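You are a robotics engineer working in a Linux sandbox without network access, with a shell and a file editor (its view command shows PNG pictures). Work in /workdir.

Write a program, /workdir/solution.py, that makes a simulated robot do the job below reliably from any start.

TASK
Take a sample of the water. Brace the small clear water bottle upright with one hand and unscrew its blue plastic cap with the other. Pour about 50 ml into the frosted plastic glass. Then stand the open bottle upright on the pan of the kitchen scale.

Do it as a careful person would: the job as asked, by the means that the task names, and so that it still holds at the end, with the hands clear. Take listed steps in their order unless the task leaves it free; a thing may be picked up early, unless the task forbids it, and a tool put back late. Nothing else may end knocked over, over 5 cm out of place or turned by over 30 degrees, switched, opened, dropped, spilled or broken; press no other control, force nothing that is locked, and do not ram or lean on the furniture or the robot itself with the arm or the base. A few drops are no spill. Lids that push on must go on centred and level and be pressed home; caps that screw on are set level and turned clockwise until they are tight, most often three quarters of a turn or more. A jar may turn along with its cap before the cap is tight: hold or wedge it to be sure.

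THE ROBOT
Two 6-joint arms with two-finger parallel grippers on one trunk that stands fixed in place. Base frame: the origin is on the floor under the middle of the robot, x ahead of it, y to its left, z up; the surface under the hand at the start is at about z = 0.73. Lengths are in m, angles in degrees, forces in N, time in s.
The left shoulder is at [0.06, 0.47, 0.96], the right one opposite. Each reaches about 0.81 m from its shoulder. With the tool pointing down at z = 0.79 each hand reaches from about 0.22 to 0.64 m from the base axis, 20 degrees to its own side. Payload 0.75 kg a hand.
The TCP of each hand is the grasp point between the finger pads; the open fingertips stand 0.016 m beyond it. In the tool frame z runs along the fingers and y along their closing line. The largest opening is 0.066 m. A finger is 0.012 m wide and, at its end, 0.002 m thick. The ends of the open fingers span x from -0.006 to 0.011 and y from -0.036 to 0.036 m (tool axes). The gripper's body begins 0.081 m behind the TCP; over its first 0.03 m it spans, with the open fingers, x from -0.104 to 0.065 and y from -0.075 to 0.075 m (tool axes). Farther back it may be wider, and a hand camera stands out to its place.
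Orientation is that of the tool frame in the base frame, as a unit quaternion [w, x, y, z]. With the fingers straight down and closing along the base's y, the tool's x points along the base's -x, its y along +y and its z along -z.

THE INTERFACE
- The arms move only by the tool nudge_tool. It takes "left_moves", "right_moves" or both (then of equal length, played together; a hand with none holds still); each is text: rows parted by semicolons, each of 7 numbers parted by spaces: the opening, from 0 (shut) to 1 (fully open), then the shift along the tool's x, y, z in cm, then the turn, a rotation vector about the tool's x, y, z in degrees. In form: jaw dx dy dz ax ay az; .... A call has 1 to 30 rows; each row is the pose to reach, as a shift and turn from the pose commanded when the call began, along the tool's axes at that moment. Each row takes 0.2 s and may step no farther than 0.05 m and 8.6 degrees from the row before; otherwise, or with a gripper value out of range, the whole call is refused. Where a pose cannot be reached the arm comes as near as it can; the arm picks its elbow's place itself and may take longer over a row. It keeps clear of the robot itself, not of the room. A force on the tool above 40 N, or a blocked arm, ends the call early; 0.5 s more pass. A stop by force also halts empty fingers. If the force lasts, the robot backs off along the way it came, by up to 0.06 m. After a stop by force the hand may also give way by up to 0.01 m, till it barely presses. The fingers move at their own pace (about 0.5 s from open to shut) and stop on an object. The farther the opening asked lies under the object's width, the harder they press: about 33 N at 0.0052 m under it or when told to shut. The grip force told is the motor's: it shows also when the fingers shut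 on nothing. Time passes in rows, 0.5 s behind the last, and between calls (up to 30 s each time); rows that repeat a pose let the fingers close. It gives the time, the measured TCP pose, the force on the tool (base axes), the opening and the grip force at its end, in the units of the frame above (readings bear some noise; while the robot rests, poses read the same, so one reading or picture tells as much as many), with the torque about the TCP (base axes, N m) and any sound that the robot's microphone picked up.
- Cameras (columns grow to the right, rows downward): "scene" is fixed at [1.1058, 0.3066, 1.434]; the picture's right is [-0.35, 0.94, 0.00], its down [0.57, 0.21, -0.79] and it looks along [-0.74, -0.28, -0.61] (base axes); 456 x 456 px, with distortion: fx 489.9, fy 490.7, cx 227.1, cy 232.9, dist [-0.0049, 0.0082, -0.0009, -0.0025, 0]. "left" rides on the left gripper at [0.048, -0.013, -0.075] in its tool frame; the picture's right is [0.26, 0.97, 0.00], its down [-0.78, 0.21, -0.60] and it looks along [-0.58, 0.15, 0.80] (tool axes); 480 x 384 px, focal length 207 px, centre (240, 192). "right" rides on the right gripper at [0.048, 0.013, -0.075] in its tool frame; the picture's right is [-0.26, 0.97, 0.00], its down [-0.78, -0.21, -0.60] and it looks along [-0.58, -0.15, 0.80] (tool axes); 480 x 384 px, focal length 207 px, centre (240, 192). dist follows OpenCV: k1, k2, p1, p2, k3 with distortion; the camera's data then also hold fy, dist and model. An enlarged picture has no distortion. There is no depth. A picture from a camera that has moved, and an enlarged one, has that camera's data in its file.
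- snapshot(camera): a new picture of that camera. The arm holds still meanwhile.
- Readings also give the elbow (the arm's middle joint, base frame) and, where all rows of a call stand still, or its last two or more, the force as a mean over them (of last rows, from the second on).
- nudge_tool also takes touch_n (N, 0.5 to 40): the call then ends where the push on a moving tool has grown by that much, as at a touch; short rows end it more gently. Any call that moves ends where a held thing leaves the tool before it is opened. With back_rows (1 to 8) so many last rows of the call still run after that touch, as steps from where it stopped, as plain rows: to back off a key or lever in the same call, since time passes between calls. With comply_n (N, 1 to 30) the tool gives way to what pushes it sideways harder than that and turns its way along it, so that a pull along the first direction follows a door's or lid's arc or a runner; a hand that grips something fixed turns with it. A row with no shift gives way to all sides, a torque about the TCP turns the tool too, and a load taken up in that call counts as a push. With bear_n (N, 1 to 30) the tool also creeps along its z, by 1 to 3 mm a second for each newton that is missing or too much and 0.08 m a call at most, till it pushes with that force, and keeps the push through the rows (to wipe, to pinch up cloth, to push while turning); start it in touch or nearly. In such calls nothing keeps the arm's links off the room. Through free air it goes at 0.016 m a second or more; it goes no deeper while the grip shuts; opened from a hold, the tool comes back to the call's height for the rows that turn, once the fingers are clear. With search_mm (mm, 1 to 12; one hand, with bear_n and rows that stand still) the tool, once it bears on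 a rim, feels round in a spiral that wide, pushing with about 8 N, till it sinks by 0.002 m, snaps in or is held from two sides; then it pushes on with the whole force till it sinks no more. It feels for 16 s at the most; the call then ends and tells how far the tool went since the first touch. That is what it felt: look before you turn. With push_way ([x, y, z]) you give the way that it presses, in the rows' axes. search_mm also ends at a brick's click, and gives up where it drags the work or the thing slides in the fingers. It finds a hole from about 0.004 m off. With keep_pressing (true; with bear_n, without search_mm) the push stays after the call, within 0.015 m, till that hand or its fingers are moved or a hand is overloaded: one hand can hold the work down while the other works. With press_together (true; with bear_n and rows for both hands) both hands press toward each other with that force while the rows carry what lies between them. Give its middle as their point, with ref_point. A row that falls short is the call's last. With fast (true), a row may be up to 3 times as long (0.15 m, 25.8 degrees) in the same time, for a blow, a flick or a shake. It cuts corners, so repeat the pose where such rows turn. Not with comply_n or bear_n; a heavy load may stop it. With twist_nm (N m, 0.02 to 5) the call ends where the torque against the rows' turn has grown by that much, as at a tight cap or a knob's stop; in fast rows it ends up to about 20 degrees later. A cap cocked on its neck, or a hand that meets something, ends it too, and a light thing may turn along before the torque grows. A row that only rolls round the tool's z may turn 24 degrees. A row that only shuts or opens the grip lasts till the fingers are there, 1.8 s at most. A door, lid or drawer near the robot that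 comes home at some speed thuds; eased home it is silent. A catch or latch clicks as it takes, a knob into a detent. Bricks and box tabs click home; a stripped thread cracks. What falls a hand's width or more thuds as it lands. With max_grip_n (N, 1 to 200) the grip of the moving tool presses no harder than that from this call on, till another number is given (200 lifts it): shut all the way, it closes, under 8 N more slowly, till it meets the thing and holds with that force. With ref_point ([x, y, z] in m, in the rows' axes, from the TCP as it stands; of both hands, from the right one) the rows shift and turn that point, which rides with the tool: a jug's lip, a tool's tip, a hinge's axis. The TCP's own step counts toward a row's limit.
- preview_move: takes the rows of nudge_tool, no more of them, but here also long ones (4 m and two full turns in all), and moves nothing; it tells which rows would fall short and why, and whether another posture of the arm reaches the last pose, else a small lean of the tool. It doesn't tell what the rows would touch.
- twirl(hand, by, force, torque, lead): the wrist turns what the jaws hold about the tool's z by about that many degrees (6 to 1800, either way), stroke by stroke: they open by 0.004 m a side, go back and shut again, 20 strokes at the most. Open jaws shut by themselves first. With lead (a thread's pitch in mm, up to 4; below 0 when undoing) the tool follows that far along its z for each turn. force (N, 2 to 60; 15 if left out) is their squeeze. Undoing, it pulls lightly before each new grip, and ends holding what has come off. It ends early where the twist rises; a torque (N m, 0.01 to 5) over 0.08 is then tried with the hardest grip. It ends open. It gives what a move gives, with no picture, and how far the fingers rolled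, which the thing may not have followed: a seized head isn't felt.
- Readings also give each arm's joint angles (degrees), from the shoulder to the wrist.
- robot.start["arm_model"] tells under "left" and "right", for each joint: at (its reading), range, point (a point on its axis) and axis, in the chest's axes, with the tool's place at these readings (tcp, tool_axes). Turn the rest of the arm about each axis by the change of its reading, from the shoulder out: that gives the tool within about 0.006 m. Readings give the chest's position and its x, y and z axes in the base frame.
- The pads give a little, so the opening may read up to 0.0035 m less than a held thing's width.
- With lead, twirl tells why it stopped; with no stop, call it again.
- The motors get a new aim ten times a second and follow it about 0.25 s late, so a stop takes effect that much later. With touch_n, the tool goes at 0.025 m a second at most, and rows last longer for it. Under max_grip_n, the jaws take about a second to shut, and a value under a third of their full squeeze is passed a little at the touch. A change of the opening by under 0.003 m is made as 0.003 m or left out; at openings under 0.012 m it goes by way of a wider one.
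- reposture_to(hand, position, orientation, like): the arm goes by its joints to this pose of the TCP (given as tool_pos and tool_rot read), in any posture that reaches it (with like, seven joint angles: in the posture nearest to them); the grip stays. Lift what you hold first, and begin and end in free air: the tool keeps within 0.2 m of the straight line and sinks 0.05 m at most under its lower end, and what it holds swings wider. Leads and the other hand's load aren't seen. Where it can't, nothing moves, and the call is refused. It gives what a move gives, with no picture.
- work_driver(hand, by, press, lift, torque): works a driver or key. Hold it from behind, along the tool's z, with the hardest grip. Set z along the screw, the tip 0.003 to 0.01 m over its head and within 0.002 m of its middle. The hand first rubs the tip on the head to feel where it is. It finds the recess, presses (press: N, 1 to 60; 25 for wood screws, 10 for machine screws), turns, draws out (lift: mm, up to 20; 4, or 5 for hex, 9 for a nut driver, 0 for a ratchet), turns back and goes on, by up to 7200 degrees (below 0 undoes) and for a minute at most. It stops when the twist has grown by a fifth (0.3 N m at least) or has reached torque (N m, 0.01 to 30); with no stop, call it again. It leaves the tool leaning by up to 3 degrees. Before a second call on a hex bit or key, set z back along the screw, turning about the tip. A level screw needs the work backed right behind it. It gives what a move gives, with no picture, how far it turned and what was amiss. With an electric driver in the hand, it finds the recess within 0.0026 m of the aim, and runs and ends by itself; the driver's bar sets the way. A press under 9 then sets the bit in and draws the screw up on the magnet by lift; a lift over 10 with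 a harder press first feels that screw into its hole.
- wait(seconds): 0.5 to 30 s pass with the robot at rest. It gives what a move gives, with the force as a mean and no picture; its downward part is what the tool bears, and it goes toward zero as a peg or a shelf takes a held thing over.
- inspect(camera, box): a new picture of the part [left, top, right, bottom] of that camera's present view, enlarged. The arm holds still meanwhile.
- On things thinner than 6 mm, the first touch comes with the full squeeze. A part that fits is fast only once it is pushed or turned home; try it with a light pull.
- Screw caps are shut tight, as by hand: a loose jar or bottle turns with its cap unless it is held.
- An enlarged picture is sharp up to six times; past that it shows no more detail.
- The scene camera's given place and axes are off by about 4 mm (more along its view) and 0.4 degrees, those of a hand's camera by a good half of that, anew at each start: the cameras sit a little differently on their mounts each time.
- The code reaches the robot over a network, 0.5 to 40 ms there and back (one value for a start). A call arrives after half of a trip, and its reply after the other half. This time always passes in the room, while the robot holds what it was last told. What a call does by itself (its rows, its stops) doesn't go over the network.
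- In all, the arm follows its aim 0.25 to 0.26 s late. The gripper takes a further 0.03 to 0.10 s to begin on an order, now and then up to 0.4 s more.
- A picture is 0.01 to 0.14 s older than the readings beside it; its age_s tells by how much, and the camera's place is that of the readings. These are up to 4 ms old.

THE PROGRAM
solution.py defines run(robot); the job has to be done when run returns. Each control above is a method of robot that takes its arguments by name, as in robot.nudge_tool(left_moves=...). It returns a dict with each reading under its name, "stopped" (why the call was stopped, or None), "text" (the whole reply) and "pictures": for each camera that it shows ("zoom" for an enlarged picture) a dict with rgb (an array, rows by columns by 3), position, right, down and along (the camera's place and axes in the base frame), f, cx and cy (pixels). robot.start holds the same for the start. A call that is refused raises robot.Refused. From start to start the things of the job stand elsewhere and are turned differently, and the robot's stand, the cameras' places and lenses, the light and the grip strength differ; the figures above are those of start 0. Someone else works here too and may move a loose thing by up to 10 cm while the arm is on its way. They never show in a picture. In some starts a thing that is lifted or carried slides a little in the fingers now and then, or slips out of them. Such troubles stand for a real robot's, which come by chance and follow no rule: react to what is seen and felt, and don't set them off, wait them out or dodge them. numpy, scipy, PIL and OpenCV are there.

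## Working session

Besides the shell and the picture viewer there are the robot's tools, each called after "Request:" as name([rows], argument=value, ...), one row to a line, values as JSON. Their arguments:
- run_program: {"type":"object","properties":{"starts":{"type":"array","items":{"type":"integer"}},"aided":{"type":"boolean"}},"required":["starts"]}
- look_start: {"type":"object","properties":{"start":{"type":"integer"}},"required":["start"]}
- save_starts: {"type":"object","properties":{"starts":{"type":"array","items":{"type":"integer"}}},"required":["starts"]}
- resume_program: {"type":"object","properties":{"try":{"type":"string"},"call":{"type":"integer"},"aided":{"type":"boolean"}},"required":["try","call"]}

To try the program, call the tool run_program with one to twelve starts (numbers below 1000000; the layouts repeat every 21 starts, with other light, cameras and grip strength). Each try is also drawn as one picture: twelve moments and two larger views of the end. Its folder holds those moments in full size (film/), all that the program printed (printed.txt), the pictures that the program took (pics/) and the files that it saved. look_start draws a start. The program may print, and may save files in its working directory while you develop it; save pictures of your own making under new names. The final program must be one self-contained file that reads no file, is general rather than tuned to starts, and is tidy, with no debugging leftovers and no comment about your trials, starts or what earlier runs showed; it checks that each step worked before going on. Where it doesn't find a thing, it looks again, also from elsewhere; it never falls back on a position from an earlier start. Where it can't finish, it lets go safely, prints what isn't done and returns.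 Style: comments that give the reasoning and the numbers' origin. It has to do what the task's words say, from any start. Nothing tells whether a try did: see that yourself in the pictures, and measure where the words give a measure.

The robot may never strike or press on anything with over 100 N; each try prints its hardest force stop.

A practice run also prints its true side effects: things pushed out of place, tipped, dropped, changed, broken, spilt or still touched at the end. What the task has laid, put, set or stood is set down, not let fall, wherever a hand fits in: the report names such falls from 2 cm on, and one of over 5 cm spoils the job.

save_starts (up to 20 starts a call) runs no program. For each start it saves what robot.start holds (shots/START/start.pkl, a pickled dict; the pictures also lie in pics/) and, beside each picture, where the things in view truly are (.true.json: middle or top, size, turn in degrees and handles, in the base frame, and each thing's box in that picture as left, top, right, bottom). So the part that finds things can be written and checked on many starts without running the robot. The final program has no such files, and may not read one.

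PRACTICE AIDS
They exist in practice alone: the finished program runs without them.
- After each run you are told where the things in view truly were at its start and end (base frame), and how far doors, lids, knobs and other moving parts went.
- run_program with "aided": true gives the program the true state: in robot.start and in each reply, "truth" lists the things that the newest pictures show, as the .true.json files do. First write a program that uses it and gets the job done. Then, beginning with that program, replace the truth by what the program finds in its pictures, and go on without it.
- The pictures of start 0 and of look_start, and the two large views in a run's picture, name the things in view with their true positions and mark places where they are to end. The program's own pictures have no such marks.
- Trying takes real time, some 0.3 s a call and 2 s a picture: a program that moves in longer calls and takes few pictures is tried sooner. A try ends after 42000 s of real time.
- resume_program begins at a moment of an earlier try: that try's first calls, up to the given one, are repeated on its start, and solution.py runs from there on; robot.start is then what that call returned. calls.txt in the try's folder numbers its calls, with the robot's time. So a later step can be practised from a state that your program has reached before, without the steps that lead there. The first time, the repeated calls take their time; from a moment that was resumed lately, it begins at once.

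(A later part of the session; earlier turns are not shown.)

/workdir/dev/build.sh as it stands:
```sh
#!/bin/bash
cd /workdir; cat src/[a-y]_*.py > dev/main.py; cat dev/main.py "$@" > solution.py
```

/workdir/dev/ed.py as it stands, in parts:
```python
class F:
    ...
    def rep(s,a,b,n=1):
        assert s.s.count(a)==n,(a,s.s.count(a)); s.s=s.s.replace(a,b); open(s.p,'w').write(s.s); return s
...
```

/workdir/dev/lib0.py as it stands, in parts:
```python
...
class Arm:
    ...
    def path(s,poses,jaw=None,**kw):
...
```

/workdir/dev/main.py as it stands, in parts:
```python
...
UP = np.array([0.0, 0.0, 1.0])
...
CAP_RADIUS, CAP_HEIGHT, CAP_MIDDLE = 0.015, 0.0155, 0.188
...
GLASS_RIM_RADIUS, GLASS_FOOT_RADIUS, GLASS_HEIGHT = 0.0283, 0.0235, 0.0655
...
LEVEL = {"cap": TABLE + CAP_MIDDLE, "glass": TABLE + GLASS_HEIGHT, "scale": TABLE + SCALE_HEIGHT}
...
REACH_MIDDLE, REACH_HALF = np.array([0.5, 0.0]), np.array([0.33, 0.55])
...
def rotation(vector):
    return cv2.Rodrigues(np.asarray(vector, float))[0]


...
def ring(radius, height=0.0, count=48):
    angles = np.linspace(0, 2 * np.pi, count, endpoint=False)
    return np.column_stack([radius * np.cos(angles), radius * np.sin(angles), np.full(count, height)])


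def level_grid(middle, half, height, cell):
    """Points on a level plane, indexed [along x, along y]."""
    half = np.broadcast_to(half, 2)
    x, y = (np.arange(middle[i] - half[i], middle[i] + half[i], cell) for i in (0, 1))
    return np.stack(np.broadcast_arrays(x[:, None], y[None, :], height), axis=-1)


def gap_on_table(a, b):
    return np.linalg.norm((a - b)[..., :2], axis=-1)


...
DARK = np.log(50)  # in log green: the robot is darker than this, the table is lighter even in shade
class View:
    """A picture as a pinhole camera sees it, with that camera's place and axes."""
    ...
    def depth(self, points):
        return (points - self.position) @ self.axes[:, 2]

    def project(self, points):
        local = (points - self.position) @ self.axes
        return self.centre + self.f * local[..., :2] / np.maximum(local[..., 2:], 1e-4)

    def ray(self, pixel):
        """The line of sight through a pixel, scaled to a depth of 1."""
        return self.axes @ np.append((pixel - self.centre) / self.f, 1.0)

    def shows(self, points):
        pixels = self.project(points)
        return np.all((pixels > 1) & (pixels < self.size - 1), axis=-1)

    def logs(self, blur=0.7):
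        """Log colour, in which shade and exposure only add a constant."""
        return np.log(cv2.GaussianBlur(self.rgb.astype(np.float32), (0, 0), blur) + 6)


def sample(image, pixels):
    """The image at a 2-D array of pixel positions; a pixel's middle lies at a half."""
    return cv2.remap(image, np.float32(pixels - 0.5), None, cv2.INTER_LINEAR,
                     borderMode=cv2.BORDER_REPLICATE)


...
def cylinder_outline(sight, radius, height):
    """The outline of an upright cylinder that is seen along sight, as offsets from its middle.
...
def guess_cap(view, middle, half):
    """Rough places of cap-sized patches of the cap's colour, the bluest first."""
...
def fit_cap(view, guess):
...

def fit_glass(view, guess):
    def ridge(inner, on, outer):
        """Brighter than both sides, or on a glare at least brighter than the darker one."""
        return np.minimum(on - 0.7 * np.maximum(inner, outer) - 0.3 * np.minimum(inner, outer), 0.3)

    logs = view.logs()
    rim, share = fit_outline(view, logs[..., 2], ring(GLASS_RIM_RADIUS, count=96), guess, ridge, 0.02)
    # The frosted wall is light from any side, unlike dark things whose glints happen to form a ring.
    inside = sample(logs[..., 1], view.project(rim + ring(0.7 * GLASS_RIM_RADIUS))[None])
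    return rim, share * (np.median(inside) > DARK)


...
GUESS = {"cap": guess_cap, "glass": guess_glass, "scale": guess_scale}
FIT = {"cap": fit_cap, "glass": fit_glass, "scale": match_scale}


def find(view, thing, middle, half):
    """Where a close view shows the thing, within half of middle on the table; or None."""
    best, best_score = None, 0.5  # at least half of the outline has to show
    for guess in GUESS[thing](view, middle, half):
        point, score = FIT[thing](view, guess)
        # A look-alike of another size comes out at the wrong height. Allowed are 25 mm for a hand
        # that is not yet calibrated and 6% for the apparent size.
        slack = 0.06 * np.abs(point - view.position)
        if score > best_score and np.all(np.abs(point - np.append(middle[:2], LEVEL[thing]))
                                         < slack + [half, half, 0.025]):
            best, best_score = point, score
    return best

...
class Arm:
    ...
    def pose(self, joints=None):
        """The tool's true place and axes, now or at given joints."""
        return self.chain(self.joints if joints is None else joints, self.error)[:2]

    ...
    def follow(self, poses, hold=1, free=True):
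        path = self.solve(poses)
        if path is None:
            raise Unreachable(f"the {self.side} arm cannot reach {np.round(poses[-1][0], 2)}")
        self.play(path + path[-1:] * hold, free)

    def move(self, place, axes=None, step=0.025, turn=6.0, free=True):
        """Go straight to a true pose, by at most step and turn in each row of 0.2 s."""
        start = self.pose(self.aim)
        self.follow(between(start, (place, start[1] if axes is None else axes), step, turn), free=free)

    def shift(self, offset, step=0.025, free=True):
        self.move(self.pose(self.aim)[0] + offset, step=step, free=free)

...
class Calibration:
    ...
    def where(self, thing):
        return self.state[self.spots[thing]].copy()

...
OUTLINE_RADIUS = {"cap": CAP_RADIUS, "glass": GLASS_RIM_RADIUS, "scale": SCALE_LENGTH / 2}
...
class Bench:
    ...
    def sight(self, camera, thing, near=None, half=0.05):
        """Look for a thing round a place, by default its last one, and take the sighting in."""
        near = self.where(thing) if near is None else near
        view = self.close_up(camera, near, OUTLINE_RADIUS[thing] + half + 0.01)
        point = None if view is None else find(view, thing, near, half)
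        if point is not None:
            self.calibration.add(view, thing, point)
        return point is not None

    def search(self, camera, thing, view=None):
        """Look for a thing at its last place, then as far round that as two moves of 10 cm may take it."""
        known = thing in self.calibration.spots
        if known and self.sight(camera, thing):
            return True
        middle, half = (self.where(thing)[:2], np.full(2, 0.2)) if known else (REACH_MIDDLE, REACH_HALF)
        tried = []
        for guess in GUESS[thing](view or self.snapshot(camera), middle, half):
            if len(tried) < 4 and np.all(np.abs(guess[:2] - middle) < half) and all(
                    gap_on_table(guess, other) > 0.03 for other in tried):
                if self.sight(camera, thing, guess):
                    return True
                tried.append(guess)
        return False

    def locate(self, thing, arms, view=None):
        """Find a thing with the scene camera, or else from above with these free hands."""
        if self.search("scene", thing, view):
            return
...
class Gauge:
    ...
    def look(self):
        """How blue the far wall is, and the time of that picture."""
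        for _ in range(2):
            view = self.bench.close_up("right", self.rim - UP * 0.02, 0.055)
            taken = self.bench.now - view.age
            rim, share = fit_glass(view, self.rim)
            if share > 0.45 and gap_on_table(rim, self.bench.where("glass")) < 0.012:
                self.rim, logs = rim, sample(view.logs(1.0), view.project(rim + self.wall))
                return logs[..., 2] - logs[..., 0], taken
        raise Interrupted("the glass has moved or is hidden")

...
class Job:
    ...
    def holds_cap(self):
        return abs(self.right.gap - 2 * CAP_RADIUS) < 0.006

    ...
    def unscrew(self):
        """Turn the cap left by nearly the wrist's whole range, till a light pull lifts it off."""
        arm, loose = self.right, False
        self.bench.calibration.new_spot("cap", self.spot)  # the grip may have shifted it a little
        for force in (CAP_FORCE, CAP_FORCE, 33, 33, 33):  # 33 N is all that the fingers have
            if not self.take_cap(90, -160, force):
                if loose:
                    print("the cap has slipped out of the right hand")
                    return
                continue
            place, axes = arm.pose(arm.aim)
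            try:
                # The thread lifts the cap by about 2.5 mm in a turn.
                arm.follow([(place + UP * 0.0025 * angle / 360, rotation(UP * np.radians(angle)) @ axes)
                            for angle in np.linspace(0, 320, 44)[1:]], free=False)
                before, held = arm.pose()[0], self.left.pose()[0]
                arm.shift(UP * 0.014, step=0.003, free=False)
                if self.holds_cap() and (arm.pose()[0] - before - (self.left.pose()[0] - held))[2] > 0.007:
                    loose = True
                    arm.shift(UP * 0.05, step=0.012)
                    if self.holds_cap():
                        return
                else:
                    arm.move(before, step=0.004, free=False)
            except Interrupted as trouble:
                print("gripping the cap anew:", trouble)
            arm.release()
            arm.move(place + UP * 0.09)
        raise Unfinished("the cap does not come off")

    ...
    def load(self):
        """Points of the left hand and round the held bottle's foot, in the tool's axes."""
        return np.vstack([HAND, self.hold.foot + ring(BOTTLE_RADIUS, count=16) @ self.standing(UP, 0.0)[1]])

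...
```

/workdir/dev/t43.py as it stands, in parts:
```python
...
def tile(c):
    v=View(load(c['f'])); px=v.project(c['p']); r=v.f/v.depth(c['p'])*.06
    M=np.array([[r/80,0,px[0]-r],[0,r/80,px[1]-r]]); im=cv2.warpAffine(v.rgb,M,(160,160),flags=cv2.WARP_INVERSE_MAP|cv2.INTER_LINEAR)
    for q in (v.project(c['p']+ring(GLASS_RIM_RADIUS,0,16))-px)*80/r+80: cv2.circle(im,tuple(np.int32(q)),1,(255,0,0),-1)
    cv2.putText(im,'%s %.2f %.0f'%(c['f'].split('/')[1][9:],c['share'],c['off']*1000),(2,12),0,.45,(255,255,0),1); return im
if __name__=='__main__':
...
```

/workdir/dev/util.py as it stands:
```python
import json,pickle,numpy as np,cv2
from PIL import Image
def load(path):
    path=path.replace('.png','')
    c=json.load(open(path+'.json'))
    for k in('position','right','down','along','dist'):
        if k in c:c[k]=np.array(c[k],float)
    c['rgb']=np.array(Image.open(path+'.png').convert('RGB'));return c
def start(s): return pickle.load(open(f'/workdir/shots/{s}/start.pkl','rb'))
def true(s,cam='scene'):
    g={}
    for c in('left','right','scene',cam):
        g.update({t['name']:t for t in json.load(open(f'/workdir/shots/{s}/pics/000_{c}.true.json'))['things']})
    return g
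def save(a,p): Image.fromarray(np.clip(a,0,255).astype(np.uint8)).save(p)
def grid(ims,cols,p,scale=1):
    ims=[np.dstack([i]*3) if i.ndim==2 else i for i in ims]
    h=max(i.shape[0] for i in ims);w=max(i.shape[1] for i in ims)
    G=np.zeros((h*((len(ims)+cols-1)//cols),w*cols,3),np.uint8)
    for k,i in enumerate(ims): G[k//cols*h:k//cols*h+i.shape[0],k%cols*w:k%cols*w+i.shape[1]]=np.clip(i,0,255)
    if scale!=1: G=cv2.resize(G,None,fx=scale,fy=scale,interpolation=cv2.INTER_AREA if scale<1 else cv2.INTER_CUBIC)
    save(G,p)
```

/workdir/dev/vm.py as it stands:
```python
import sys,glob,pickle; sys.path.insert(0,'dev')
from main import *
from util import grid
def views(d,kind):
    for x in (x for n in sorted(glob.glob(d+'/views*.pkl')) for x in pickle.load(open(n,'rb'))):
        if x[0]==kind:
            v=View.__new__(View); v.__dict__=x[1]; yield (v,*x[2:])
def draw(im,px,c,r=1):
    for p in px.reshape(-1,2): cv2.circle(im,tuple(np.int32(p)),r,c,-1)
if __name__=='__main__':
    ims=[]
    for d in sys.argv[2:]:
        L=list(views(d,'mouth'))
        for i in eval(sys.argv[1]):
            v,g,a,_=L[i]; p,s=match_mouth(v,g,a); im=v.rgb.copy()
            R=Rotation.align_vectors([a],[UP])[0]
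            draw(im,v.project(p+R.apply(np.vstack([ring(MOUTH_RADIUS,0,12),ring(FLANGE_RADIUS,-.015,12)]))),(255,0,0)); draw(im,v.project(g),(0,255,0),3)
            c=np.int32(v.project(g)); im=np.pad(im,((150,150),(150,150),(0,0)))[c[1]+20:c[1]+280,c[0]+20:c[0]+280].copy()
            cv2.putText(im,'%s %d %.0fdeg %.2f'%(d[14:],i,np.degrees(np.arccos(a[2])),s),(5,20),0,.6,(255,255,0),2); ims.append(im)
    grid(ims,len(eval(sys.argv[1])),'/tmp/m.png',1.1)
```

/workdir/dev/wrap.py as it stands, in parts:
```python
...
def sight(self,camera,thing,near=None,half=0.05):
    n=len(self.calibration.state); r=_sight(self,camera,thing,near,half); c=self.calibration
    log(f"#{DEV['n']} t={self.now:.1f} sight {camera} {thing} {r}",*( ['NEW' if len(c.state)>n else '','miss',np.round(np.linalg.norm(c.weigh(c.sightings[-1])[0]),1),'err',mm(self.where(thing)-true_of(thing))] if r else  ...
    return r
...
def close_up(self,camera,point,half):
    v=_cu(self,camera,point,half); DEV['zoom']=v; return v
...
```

View /tmp/m.png

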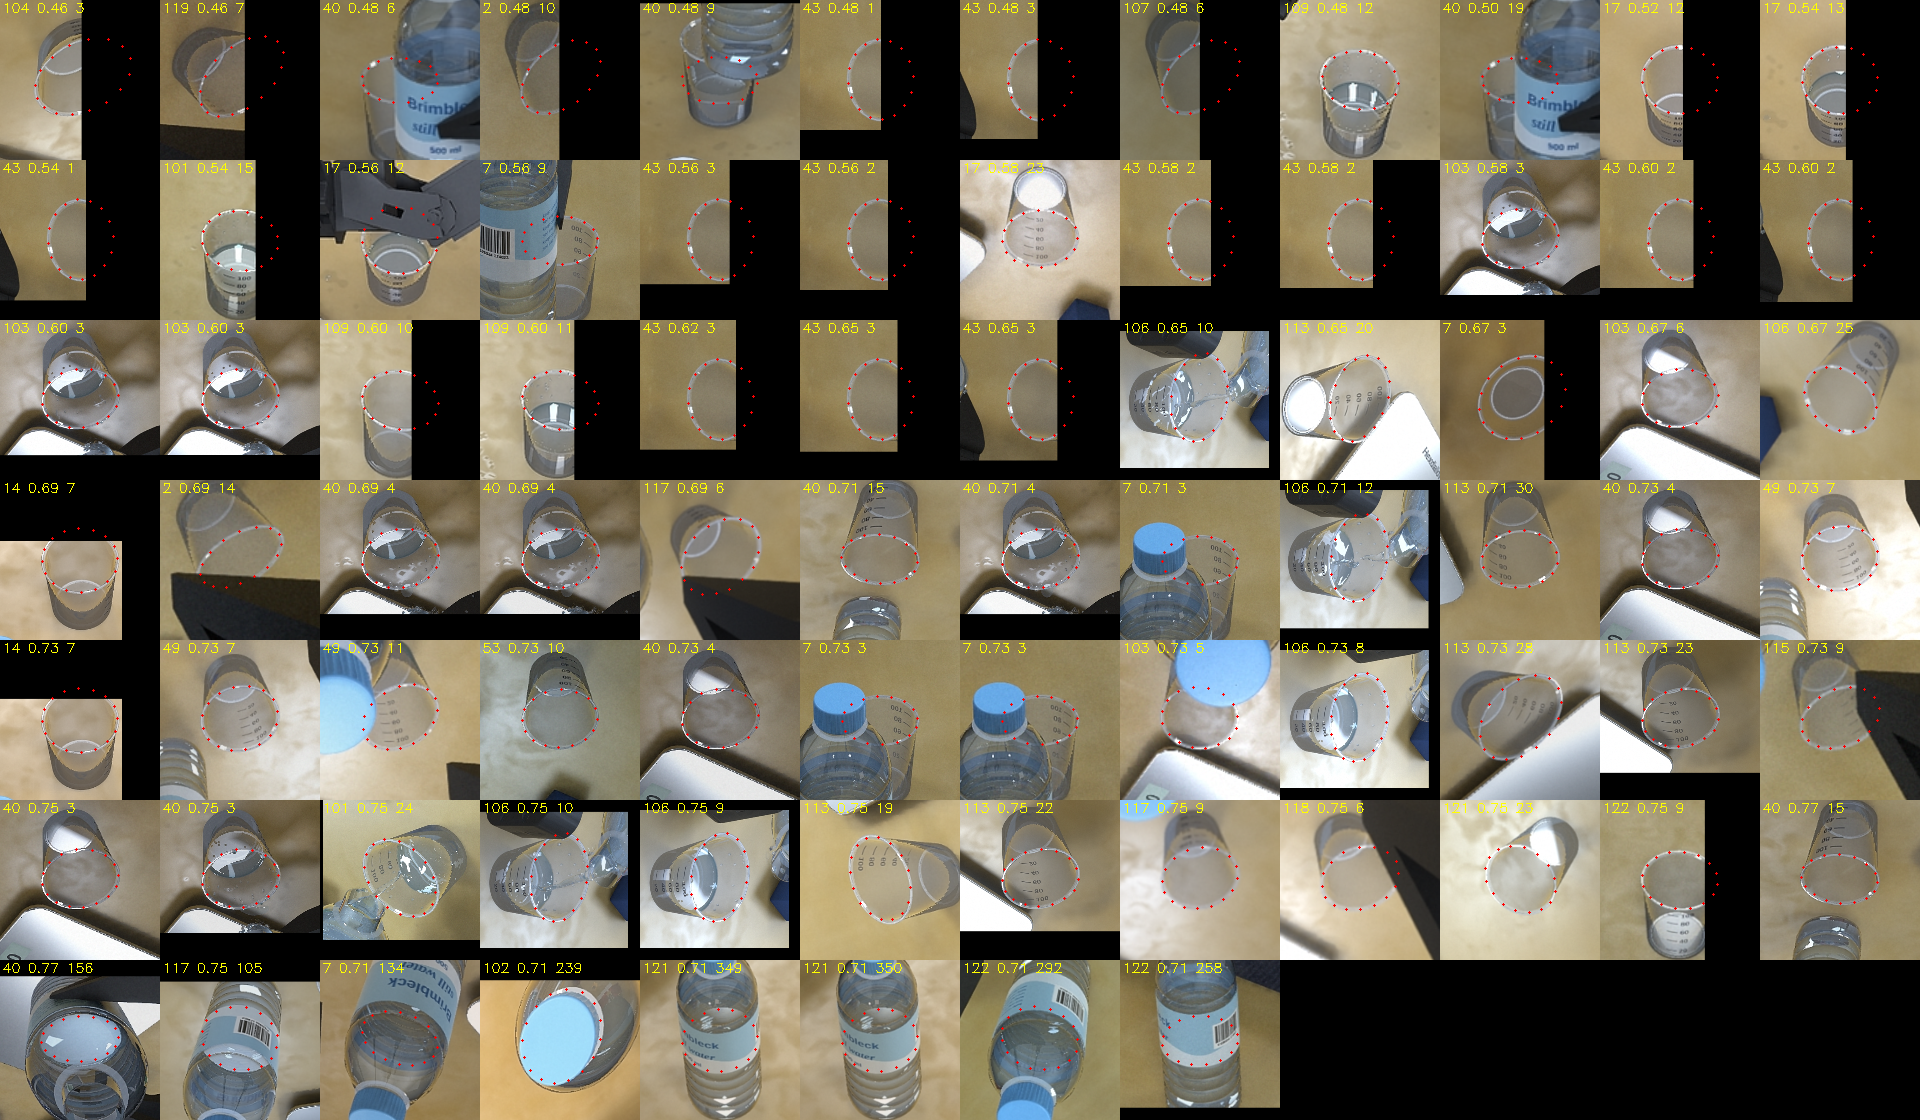

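```bash
cd /workdir && cat > dev/t45.py <<'E'
import sys; sys.path.insert(0,'dev')
from main import *
from util import *
import collections
C=[c for c in pickle.load(open('dev/cands.pkl','rb')) if c['share']>.48]
by=collections.defaultdict(list)
for c in C: by[c['f']].append(c)
for f,L in by.items():
    v=View(load(f)); logs=v.logs()
    near=[c for c in L if c['off']<(.03 if c['scene'] else .06)]
    top=max(near,key=lambda c:c['share']) if near else None
    for c in L:
        c['true']=1 if c is top else (-1 if any(c is n for n in near) else 0)
        R=np.arange(.3,1.7,.05)
        pts=np.stack([c['p']+ring(r*GLASS_RIM_RADIUS,count=96) for r in R])
        c['pol']=sample(logs,v.project(pts)); c['shows']=v.shows(pts); c['res']=v.f/v.depth(c['p'])
pickle.dump(C,open('dev/cands2.pkl','wb'))
E
python dev/t45.py; cat > dev/t46.py <<'E'
import pickle,numpy as np
C=pickle.load(open('dev/cands2.pkl','rb')); R=np.arange(.3,1.7,.05)
T=[c for c in C if c['true']==1 and c['shows'][14].all()]; F=[c for c in C if c['true']==0]
ix=lambda r:int(round((r-.3)/.05))
def rough(c,q=50,lo=.5,hi=.85,k=2):
    p=c['pol'][ix(lo):ix(hi)+1,:,2]; return np.percentile(np.abs(p[k:]-p[:-k]),q)
def warm(c,q=50): p=c['pol'][ix(.7)]; return np.percentile(p[:,0]-p[:,2],q)
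def ridge(c,q=25):
    p=c['pol'][...,2]; return np.percentile(p[ix(.95):ix(1.05)+1].max(0)-np.maximum(p[ix(.85)],p[ix(1.15)]),q)
def stand(c):
    p=c['pol'][...,2]; r=p[1:-1]-0; top=p[2:-2]-.5*(p[:-4]+p[4:]); on=top[ix(.95)-2:ix(1.05)-1].max(0); off=np.abs(np.vstack([top[ix(.45)-2:ix(.75)-1],top[ix(1.25)-2:ix(1.55)-1]])).max(0)
    return np.mean(on>off)
for n,f in dict(share=lambda c:c['share'],r50=rough,r70=lambda c:rough(c,70),warm=warm,warm75=lambda c:warm(c,75),ridge=ridge,ridge50=lambda c:ridge(c,50),stand=stand).items():
    print(n.ljust(8),'true',np.percentile([f(c) for c in T],[0,.5,2,10,50,90,98,99.5,100]).round(3),'\n         false',np.percentile([f(c) for c in F],[0,.5,2,10,50,90,98,99.5,100]).round(3))
print(len(T),len(F))
E
python dev/t46.py
```

```text
share    true [0.5   0.604 0.729 0.854 0.979 1.    1.    1.    1.   ] 
         false [0.5   0.5   0.5   0.5   0.542 0.625 0.688 0.708 0.771]
r50      true [0.007 0.009 0.01  0.013 0.02  0.034 0.052 0.06  0.092] 
         false [0.001 0.001 0.002 0.008 0.045 0.073 0.093 0.116 0.127]
r70      true [0.013 0.015 0.017 0.023 0.034 0.067 0.101 0.133 0.314] 
         false [0.002 0.003 0.005 0.022 0.082 0.146 0.187 0.23  0.297]
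warm     true [-0.213 -0.006  0.013  0.106  0.21   0.301  0.362  0.453  0.547] 
         false [-0.84  -0.794 -0.758 -0.681 -0.177  0.031  0.187  0.361  1.234]
warm75   true [0.009 0.03  0.078 0.142 0.242 0.342 0.408 0.5   0.58 ] 
         false [-0.81  -0.762 -0.713 -0.623 -0.035  0.142  0.353  0.463  1.999]
ridge    true [-0.039 -0.006  0.008  0.096  0.279  0.403  0.456  0.534  0.589] 
         false [-0.4   -0.319 -0.209 -0.065 -0.015  0.004  0.028  0.033  0.043]
ridge50  true [0.026 0.072 0.12  0.223 0.341 0.472 0.54  0.599 0.66 ] 
         false [-0.067 -0.037 -0.013 -0.     0.019  0.067  0.107  0.135  0.189]
stand    true [0.5   0.573 0.688 0.844 0.979 1.    1.    1.    1.   ] 
         false [0.    0.    0.031 0.102 0.323 0.604 0.882 0.936 0.979]
1105 719
```

```bash
cd /workdir && cat >> dev/t46.py <<'E'
print('----')
def stand2(c,m=.03,lo=(.45,.75),hi=(1.25,1.55)):
    p=c['pol'][...,2]; top=p[2:-2]-.5*(p[:-4]+p[4:]); on=top[ix(.95)-2:ix(1.05)-1].max(0); off=np.abs(np.vstack([top[ix(lo[0])-2:ix(lo[1])-1],top[ix(hi[0])-2:ix(hi[1])-1]])).max(0)
    return np.mean(on>off+m)
def stand3(c,m=.03):
    # bright lines only, by a top-hat along the radius
    from scipy.ndimage import grey_opening
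    p=c['pol'][ix(.5):ix(1.5)+1,:,2]; top=p-grey_opening(p,(5,1)); on=top[9:12].max(0); off=np.vstack([top[:7],top[14:]]).max(0)
    return np.mean(on>off+m)
def rs(c,t):
    p=c['pol'][...,2]; return np.mean(p[ix(.95):ix(1.05)+1].max(0)-np.maximum(p[ix(.85)],p[ix(1.15)])>t)
for n,f in dict(s03=stand2,s05=lambda c:stand2(c,.05),t03=stand3,t06=lambda c:stand3(c,.06),rs06=lambda c:rs(c,.06),rs1=lambda c:rs(c,.1)).items():
    print(n.ljust(8),'true',np.sort([f(c) for c in T])[:9].round(2),' false',np.sort([f(c) for c in F])[-9:].round(2))
    print('  *share',np.sort([f(c)*c['share'] for c in T])[:9].round(2),' false',np.sort([f(c)*c['share'] for c in F])[-9:].round(2))
for c in sorted(T,key=stand3)[:8]: print(c['f'],round(c['share'],2),round(stand3(c),2))
for c in sorted(F,key=stand3)[-6:]: print(c['f'],round(c['share'],2),round(stand3(c),2),round(c['off'],3))
E
python dev/t46.py | sed -n '/----/,$p'
```

```text
----
s03      true [0.46 0.48 0.49 0.49 0.54 0.56 0.56 0.57 0.57]  false [0.88 0.89 0.89 0.9  0.92 0.93 0.94 0.96 0.97]
  *share [0.24 0.27 0.28 0.28 0.38 0.39 0.39 0.39 0.4 ]  false [0.57 0.59 0.59 0.6  0.61 0.62 0.62 0.63 0.64]
s05      true [0.4  0.47 0.49 0.49 0.53 0.54 0.54 0.54 0.55]  false [0.86 0.88 0.88 0.88 0.88 0.92 0.93 0.96 0.97]
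  *share [0.23 0.23 0.28 0.28 0.36 0.37 0.38 0.38 0.39]  false [0.57 0.57 0.59 0.59 0.59 0.6  0.62 0.63 0.64]
t03      true [0.43 0.46 0.47 0.48 0.49 0.5  0.5  0.5  0.53]  false [0.51 0.51 0.51 0.52 0.52 0.53 0.53 0.56 0.6 ]
  *share [0.25 0.26 0.28 0.28 0.33 0.34 0.34 0.34 0.34]  false [0.29 0.29 0.3  0.3  0.3  0.3  0.31 0.32 0.32]
t06      true [0.31 0.33 0.39 0.42 0.42 0.42 0.43 0.43 0.46]  false [0.44 0.45 0.47 0.47 0.48 0.49 0.49 0.52 0.57]
  *share [0.19 0.23 0.23 0.25 0.28 0.3  0.3  0.31 0.31]  false [0.24 0.25 0.25 0.26 0.27 0.27 0.28 0.29 0.29]
rs06     true [0.34 0.41 0.44 0.48 0.5  0.51 0.54 0.55 0.56]  false [0.6  0.6  0.61 0.62 0.62 0.64 0.66 0.66 0.67]
  *share [0.2  0.26 0.27 0.28 0.32 0.33 0.37 0.38 0.39]  false [0.38 0.38 0.38 0.39 0.4  0.4  0.44 0.45 0.46]
rs1      true [0.28 0.31 0.35 0.4  0.41 0.42 0.43 0.45 0.47]  false [0.52 0.52 0.53 0.53 0.54 0.55 0.55 0.56 0.62]
  *share [0.16 0.24 0.25 0.26 0.27 0.28 0.3  0.3  0.3 ]  false [0.3  0.3  0.3  0.32 0.33 0.35 0.35 0.35 0.39]
runs/039_start118/pics/051_zoom.png 0.79 0.43
runs/034_start17/pics/312_zoom.png 0.56 0.46
runs/032_start49/pics/058_zoom.png 0.73 0.47
runs/034_start17/pics/039_zoom.png 0.58 0.48
runs/033_start49/pics/057_zoom.png 0.73 0.49
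runs/034_start40/pics/332_zoom.png 0.5 0.5
runs/034_start7/pics/170_zoom.png 0.56 0.5
runs/039_start117/pics/083_zoom.png 0.69 0.5
runs/033_start33/pics/035_zoom.png 0.54 0.52 0.307
runs/034_start43/pics/060_zoom.png 0.54 0.52 0.411
runs/038_start106/pics/057_zoom.png 0.54 0.53 0.413
runs/039_start116/pics/052_zoom.png 0.56 0.53 0.206
runs/033_start33/pics/070_zoom.png 0.5 0.56 0.101
runs/039_start114/pics/058_zoom.png 0.5 0.6 0.126
```

```bash
cd /workdir && cat >> dev/t46.py <<'E'
print('====')
import sys; sys.path.insert(0,'dev')
sc=lambda c:(stand3(c)+c['share'])/2
print('false top',np.sort([sc(c) for c in F])[-12:].round(2))
print('true low',np.sort([sc(c) for c in T])[:40].round(2))
import io,contextlib
with contextlib.redirect_stdout(io.StringIO()): from t43 import tile,grid
L=sorted(T,key=sc)[:36]
grid([tile(dict(c,share=sc(c))) for c in L],12,'/tmp/m.png')
E
python dev/t46.py | sed -n '/====/,$p'
```

```text
====
false top [0.54 0.54 0.54 0.54 0.55 0.55 0.55 0.56 0.56 0.57 0.57 0.57]
true low [0.5  0.51 0.53 0.53 0.57 0.58 0.59 0.59 0.6  0.61 0.61 0.62 0.62 0.62
 0.62 0.63 0.63 0.64 0.64 0.64 0.65 0.65 0.66 0.66 0.67 0.68 0.68 0.68
 0.68 0.69 0.69 0.69 0.7  0.7  0.7  0.71 0.71 0.71 0.71 0.72]
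```

View /tmp/m.png

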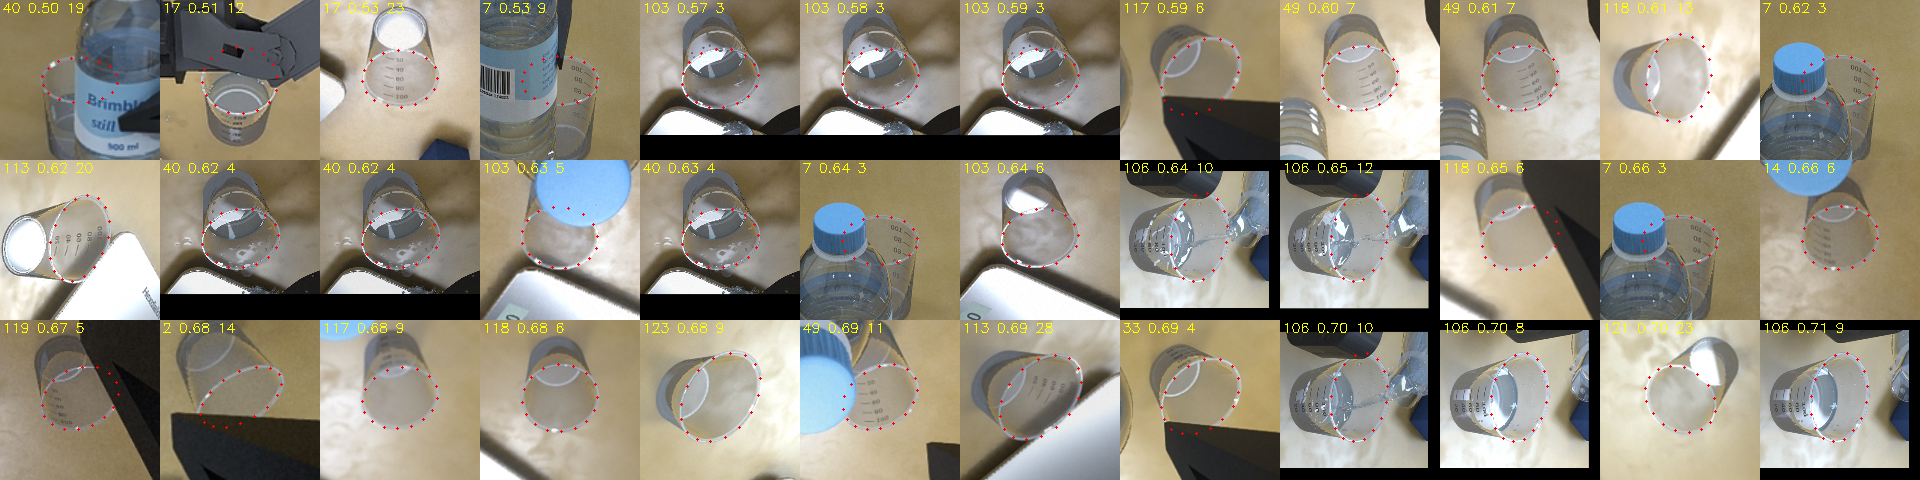

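```bash
cd /workdir && cat dev/ed.py; cp -r src src_039; cat > /tmp/e.py <<'E'
import sys; sys.path.insert(0,'dev')
from ed import F
f=F('b_see')
f.rep('''def fit_glass(view, guess):
    def ridge''','''def fit_glass(view, guess):
    """The rim's middle, and a score up to 1: how much of it shows, and how much of it stands alone.

    The bottle's ribs and label line up into rings too, but amid other lines that are as bright.
    """
    def ridge''')
f.rep('''    # The frosted wall is light from any side, unlike dark things whose glints happen to form a ring.
    inside = sample(logs[..., 1], view.project(rim + ring(0.7 * GLASS_RIM_RADIUS))[None])
    return rim, share * (np.median(inside) > DARK)
''','''    rings = sample(logs, view.project(rim + ring(GLASS_RIM_RADIUS) * np.linspace(0.5, 1.5, 21)[:, None, None]))
    lines = cv2.morphologyEx(rings[..., 2], cv2.MORPH_TOPHAT, np.ones((5, 1), np.uint8))
    alone = lines[9:12].max(axis=0) > np.vstack([lines[:7], lines[-7:]]).max(axis=0) + 0.03
    # The frosted wall is light from any side, unlike dark things whose glints happen to form a ring.
    return rim, (share + alone.mean()) / 2 * (np.median(rings[4, :, 1]) > DARK)
''')
f.rep('''FIT = {"cap": fit_cap, "glass": fit_glass, "scale": match_scale}


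def find(view, thing, middle, half):
    """Where a close view shows the thing, within half of middle on the table; or None."""
    best, best_score = None, 0.5  # at least half of the outline has to show
    for guess in GUESS[thing](view, middle, half):
        point, score = FIT[thing](view, guess)
''','''FIT = {"cap": fit_cap, "glass": fit_glass, "scale": match_scale}
SURE = {"cap": 0.5, "glass": 0.65, "scale": 0.5}  # the score needed at a new place; rings on the bottle reach 0.57


def find(view, thing, middle, half, last):
    """Where a close view shows the thing, within half of middle on the table; or None.

    At its last place, if it has one, half of it is enough; the rest may be hidden or in a glare.
    """
    best, best_score = None, 0.5
    for guess in GUESS[thing](view, middle, half):
        point, score = FIT[thing](view, guess)
        if score < SURE[thing] and (last is None or gap_on_table(point, last) > 0.025):
            continue
''')
f=F('e_bench')
f.rep('''        near = self.where(thing) if near is None else near
        view = self.close_up(camera, near, OUTLINE_RADIUS[thing] + half + 0.01)
        point = None if view is None else find(view, thing, near, half)
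''','''        last = self.where(thing) if thing in self.calibration.spots else None
        near = last if near is None else near
        view = self.close_up(camera, near, OUTLINE_RADIUS[thing] + half + 0.01)
        point = None if view is None else find(view, thing, near, half, last)
''')
f.rep('''                tried.append(guess)
        return False
''','''                tried.append(guess)
        # From afar the glass's rim is finer than a pixel, and only enlarged pictures show it.
        tiles = level_grid(middle + 0.1, half - 0.01, LEVEL[thing], 0.2).reshape(-1, 3)
        return thing == "glass" and any(self.sight(camera, thing, tile, 0.11) for tile in
                                        tiles[np.argsort(gap_on_table(tiles, np.append(middle, 0)))])
''')
f=F('f_water')
f.rep('''            rim, share = fit_glass(view, self.rim)
            if share > 0.45 and''','''            rim, score = fit_glass(view, self.rim)
            if score > 0.4 and''')
f=F('g_job')
f.rep('''till a light pull lifts it off."""
        arm, loose = self.right, False''','''till a light pull lifts it off."""
        arm, turned = self.right, False''')
f.rep('''                if loose:
                    print("the cap has slipped out of the right hand")
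                    return
                continue
            place, axes = arm.pose(arm.aim)
            try:
                # The thread lifts the cap by about 2.5 mm in a turn.
                arm.follow([(place + UP * 0.0025 * angle / 360, rotation(UP * np.radians(angle)) @ axes)
                            for angle in np.linspace(0, 320, 44)[1:]], free=False)
                before, held = arm.pose()[0], self.left.pose()[0]
                arm.shift(UP * 0.014, step=0.003, free=False)
                if self.holds_cap() and (arm.pose()[0] - before - (self.left.pose()[0] - held))[2] > 0.007:
                    loose = True
                    arm.shift(UP * 0.05, step=0.012)
                    if self.holds_cap():
                        return
                else:
                    arm.move(before, step=0.004, free=False)
''','''                if turned and not self.bench.sight("right", "cap"):
                    print("the cap has fallen off the bottle")
                    return
                continue
            (place, axes), apart, turned = arm.pose(arm.aim), arm.pose()[0] - self.left.pose()[0], True
            try:
                # The thread lifts the cap by 3 to 8 mm, so only 18 mm more between the hands prove it free.
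                arm.follow([(place + UP * 0.005 * share, rotation(UP * np.radians(320) * share) @ axes)
                            for share in np.linspace(0, 1, 44)[1:]], free=False)
                arm.move(place + UP * 0.03, step=0.003, free=False)
                if self.holds_cap() and (arm.pose()[0] - self.left.pose()[0] - apart)[2] > 0.018:
                    arm.shift(UP * 0.04, step=0.012)
                    if self.holds_cap():
                        return
                else:
                    arm.move(place + UP * 0.005, step=0.004, free=False)
''')
E
python /tmp/e.py; bash dev/build.sh dev/wrap.py; cat > dev/t47.py <<'E'
import sys; sys.path.insert(0,'dev')
from vm import *
for d in sorted(glob.glob('runs/03[2-9]_*')):
    S=[fit_glass(v,rim)[1] for v,rim,*_ in views(d,'gauge')]
    if S: print(d[9:],'%.2f/%.2f'%(min(S),np.median(S)),end='  ')
print(level_grid(REACH_MIDDLE+.1,REACH_HALF-.01,0,.2)[:,0,0],level_grid(REACH_MIDDLE+.1,REACH_HALF-.01,0,.2)[0,:,1],level_grid(np.zeros(2)+.1,np.full(2,.2)-.01,0,.2)[:,0,0])
E
python dev/t47.py
```

```text
class F:
    def __init__(s,n): s.p='/workdir/src/'+n+'.py' if '/' not in n else n; s.s=open(s.p).read()
    def rep(s,a,b,n=1):
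        assert s.s.count(a)==n,(a,s.s.count(a)); s.s=s.s.replace(a,b); open(s.p,'w').write(s.s); return s
    def cut(s,a,b,new):
        i=s.s.index(a); j=s.s.index(b,i+1) if b else len(s.s); s.s=s.s[:i]+new+s.s[j:]; open(s.p,'w').write(s.s); return s
start40 0.83/0.88  start49 0.82/0.86  start14 0.89/0.95  start2 0.83/0.96  start33 0.82/0.90  start40 0.74/0.90  start49 0.73/0.82  start53 0.81/0.90  start17 0.85/0.92  start40 0.67/0.84  start43 0.89/0.97  start7 0.84/0.88  start100 0.89/0.97  start101 0.84/0.92  start102 0.84/0.93  start103 0.59/0.83  start104 0.83/0.92  start105 0.86/0.96  start106 0.70/0.86  start107 0.88/0.98  start108 0.89/0.96  start109 0.86/0.95  start110 0.90/0.97  start111 0.86/0.98  start112 0.79/0.86  start113 0.83/0.94  start114 0.91/0.97  start115 0.88/0.97  start116 0.81/0.93  start117 0.80/0.88  start119 0.80/0.86  start120 0.91/0.97  start121 0.88/0.95  start122 0.85/0.94  start123 0.83/0.95  [0.28 0.48 0.68 0.88] [-0.44 -0.24 -0.04  0.16  0.36  0.56] [-0.09  0.11]
```

```bash
cd /workdir && cat > /tmp/e.py <<'E'
import sys; sys.path.insert(0,'dev')
from ed import F
F('f_water').rep('if score > 0.4 and','if score > 0.45 and')
F('e_bench').rep('level_grid(middle + 0.1, half - 0.01, LEVEL[thing], 0.2)','level_grid(middle + 0.1, half, LEVEL[thing], 0.2)')
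E
python /tmp/e.py; bash dev/build.sh dev/wrap.py; cat > dev/t48.py <<'E'
# candidates for the cap in all early pictures
import sys,glob,pickle; sys.path.insert(0,'dev')
from main import *
from util import *
out=[]
for d in sorted(glob.glob('runs/03[2-9]_*')):
    F=sorted(glob.glob(d+'/pics/*.png'))
    if len(F)<45: continue
    for f in F[:75]:
        v=View(load(f)); seen=[]
        for guess in guess_cap(v,None,None):
            p,share=fit_cap(v,guess)
            if share>.4 and abs(p[2]-LEVEL['cap'])<.025+.06*abs(p[2]-v.position[2]) and all(np.linalg.norm(v.project(p)-q)>5 for q in seen):
                seen.append(v.project(p))
                px=v.project(p); r=v.f/v.depth(p)*.04
                M=np.array([[r/60,0,px[0]-r],[0,r/60,px[1]-r]]); im=cv2.warpAffine(v.rgb,M,(120,120),flags=cv2.WARP_INVERSE_MAP|cv2.INTER_LINEAR)
                cv2.putText(im,'%s %.2f %s'%(d[14:],share,f[-8:-4]),(2,12),0,.4,(255,255,0),1)
                out.append((share,'zoom' in f,im))
print(np.histogram([o[0] for o in out if o[1]],np.arange(.4,1.06,.05))[0])
L=sorted([o for o in out if o[0]<.75 and o[1]],key=lambda o:o[0]); print(len(L))
grid([o[2] for o in L[::len(L)//96+1]],16,'/tmp/m.png')
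E
time python dev/t48.py
```

```text
[ 44  39  28  13  27  18  35  71  58 210 208 229 174]
204
real	4m32.272s
user	4m1.510s
sys	0m31.048s
```

View /tmp/m.png

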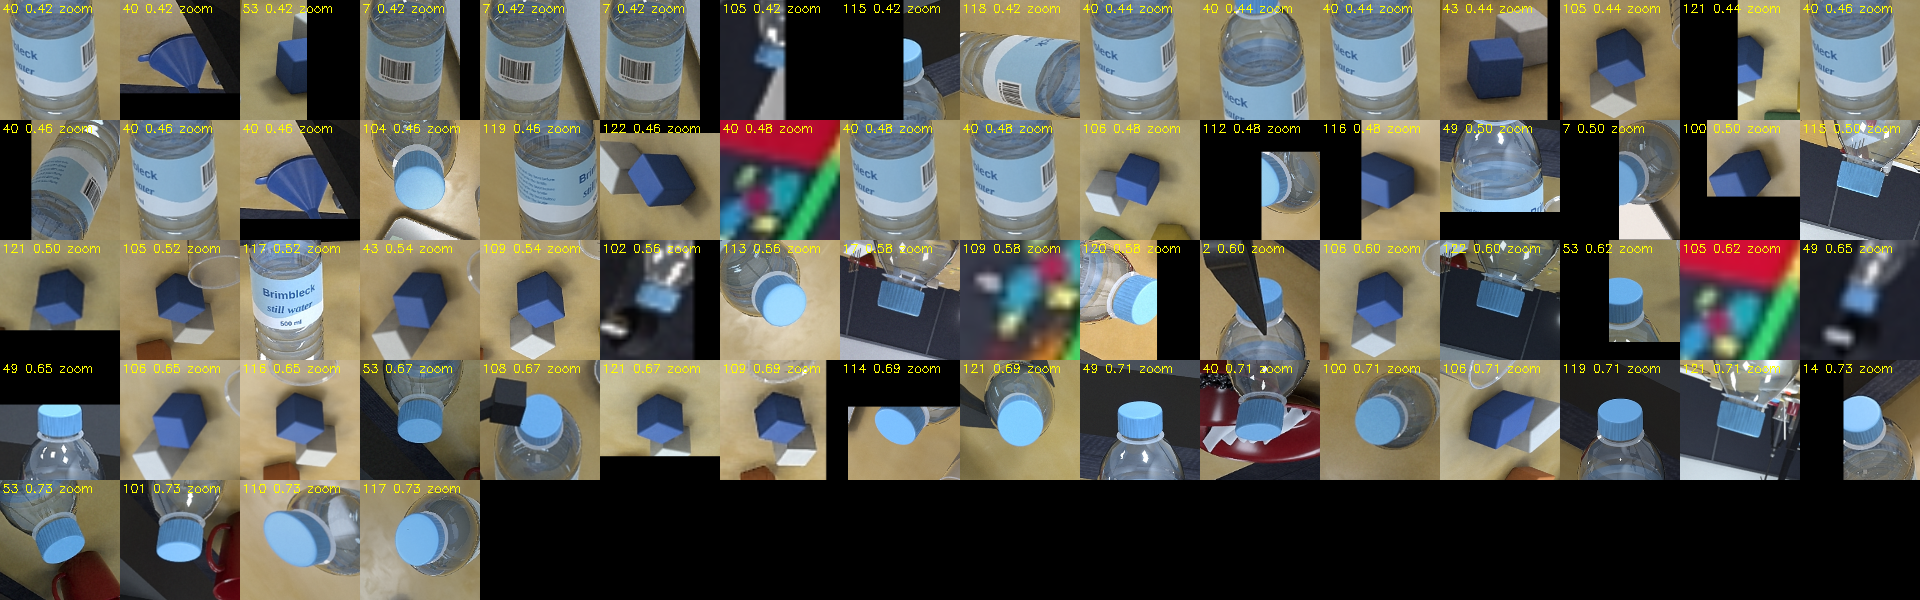

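```bash
cd /workdir && sed -i 's/out.append((share,.zoom. in f,im))/ins=sample(np.float32(cap_colour(v)),v.project(p+ring(.6*CAP_RADIUS))[None]); lg=sample(v.logs(),v.project(p+ring(.6*CAP_RADIUS))[None])[0]; out.append((share,"zoom" in f,im,np.median(ins),np.median(lg[:,1]-lg[:,0]),np.median(lg[:,2]-lg[:,0]),f))/; s/for f in F\[:75\]:/for f in [f for f in F[:85] if "zoom" in f]:/' dev/t48.py && cat >> dev/t48.py <<'E'
pickle.dump(out,open('dev/capc.pkl','wb'))
E
python dev/t48.py; cat > dev/t49.py <<'E'
import sys,pickle; sys.path.insert(0,'dev')
from util import *
O=[o for o in pickle.load(open('dev/capc.pkl','rb')) if o[0]>.49]
print(np.histogram([o[3] for o in O],np.arange(0,.76,.05))[0])
L=sorted([o for o in O if o[3]<.42],key=lambda o:o[3]); print(len(L)); ims=[]
for o in L[::len(L)//80+1]:
    im=o[2].copy(); cv2.putText(im,'%.2f %.2f %.2f'%o[3:6],(2,114),0,.4,(255,0,0),1); ims.append(im)
grid(ims,16,'/tmp/m.png')
E
python dev/t49.py
```

```text
[ 45  40  28  13  27  18  35  71  58 210 209 229 174]
206
[  1   0   0   0   3   5  20  19  39  59 137 211 206 372   0]
63
```

View /tmp/m.png

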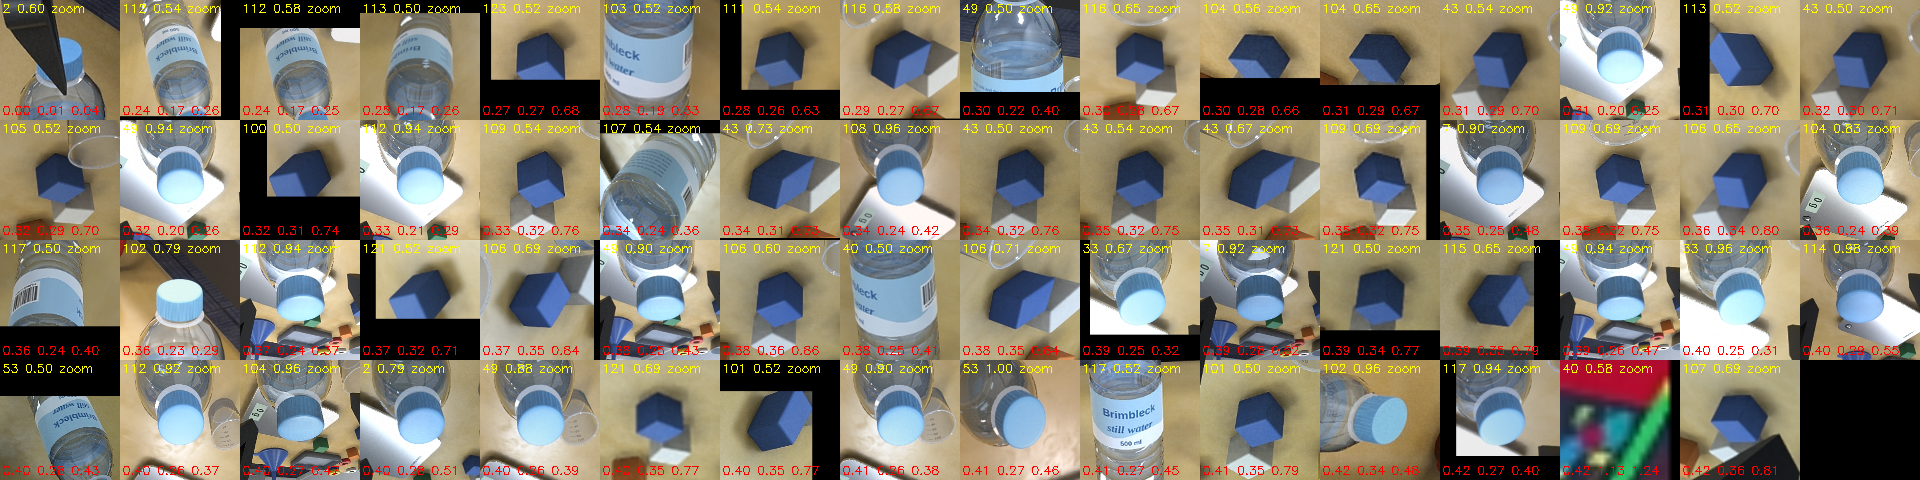

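```bash
cd /workdir && cat > dev/t50.py <<'E'
import sys,pickle; sys.path.insert(0,'dev')
from util import *
O=[o for o in pickle.load(open('dev/capc.pkl','rb')) if o[0]>.49]
r=np.array([o[4]/o[5] for o in O]); sh=np.array([o[0] for o in O])
b=np.arange(.36,.72,.02); print(b.round(2)); print('share>.76',np.histogram(r[sh>.76],b)[0]); print('share<.76',np.histogram(r[sh<=.76],b)[0])
L=sorted([o for o in O if .44<o[4]/o[5]<.55],key=lambda o:o[4]/o[5]); print(len(L)); ims=[]
for o in L[::len(L)//48+1]:
    im=o[2].copy(); cv2.putText(im,'%.2f'%(o[4]/o[5]),(2,114),0,.5,(255,0,0),2); ims.append(im)
grid(ims,16,'/tmp/m.png')
E
python dev/t50.py
```

```text
[0.36 0.38 0.4  0.42 0.44 0.46 0.48 0.5  0.52 0.54 0.56 0.58 0.6  0.62
 0.64 0.66 0.68 0.7 ]
share>.76 [  0   0   0   0   0   0   0   0   5  12  86 228 245 143  70  46  40]
share<.76 [ 0  0 11 11 10  0  0  0  1  3  6 26 26 14  6  7  5]
20
```

View /tmp/m.png

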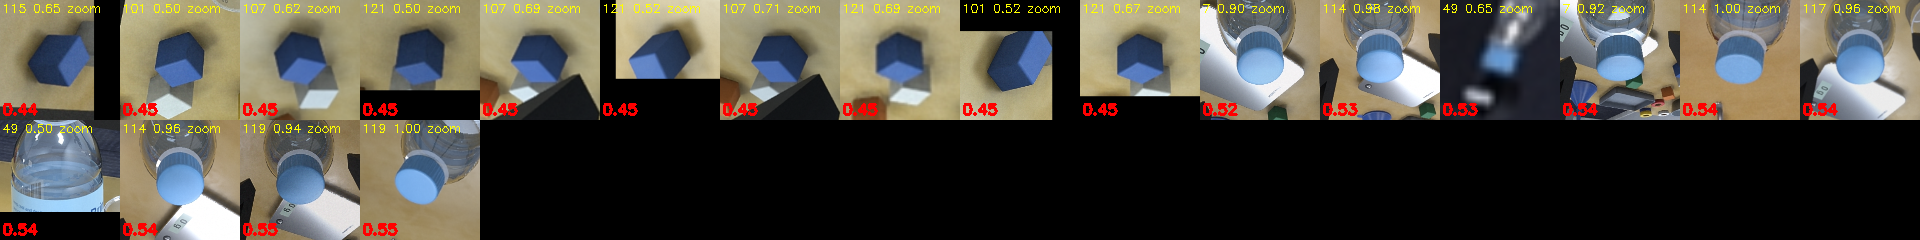

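```bash
cd /workdir && cat > dev/t51.py <<'E'
import sys,glob,pickle,re; sys.path.insert(0,'dev')
from main import *
from util import *
ims=[]
for d in sorted(glob.glob('runs/03[2-9]_*')):
    F=sorted(glob.glob(d+'/pics/*.png'))
    if len(F)<45: continue
    for a,b in zip(F,F[1:]):
        if 'zoom' in a and 'left' in b:
            v=View(load(a))
            if v.position[2]<.97 and v.position[2]>.85 and v.ray(v.size/2)[2]>-.3*np.linalg.norm(v.ray(v.size/2)):
                R=[fit_cap(v,g) for g in guess_cap(v,None,None)]
                R=[r for r in R if np.linalg.norm(v.project(r[0])-v.size/2)<150] or [(v.position+v.ray(v.size/2)*.2,0)]
                p,s=max(R,key=lambda r:r[1]); px=v.project(p); r=v.f/v.depth(p)*.035
                M=np.array([[r/80,0,px[0]-r],[0,r/80,px[1]-r]]); im=cv2.warpAffine(v.rgb,M,(160,160),flags=cv2.WARP_INVERSE_MAP|cv2.INTER_LINEAR)
                for q in (v.project(p+cylinder_outline(p-v.position,CAP_RADIUS,CAP_HEIGHT)[::4])-px)*80/r+80: cv2.circle(im,tuple(np.int32(q)),1,(255,0,0),-1)
                cv2.putText(im,'%s %.2f %.0f'%(d[14:],s,1000*(v.position[2]-LEVEL['cap'])),(2,14),0,.5,(255,255,0),2); ims.append((s,im))
ims.sort(key=lambda x:x[0]); print(np.round([s for s,_ in ims],2))
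grid([im for _,im in ims],12,'/tmp/m.png')
E
python dev/t51.py; grep -h "sight left cap False" -B1 runs/03[0-9]_*/log.txt | grep -B1 -c "False"; grep -c ">> grip_bottle" runs/03[89]_*/log.txt | grep -v ":1"
```

```text
[0.54 0.62 0.67 0.69 0.69 0.71 0.79 0.79 0.81 0.81 0.83 0.83 0.85 0.88
 0.9  0.9  0.92 0.92 0.94 0.94 0.94 0.94 0.96 0.96 0.96 0.96 0.96 0.98
 0.98 0.98 0.98 0.98 0.98 0.98 1.   1.   1.  ]
0
```

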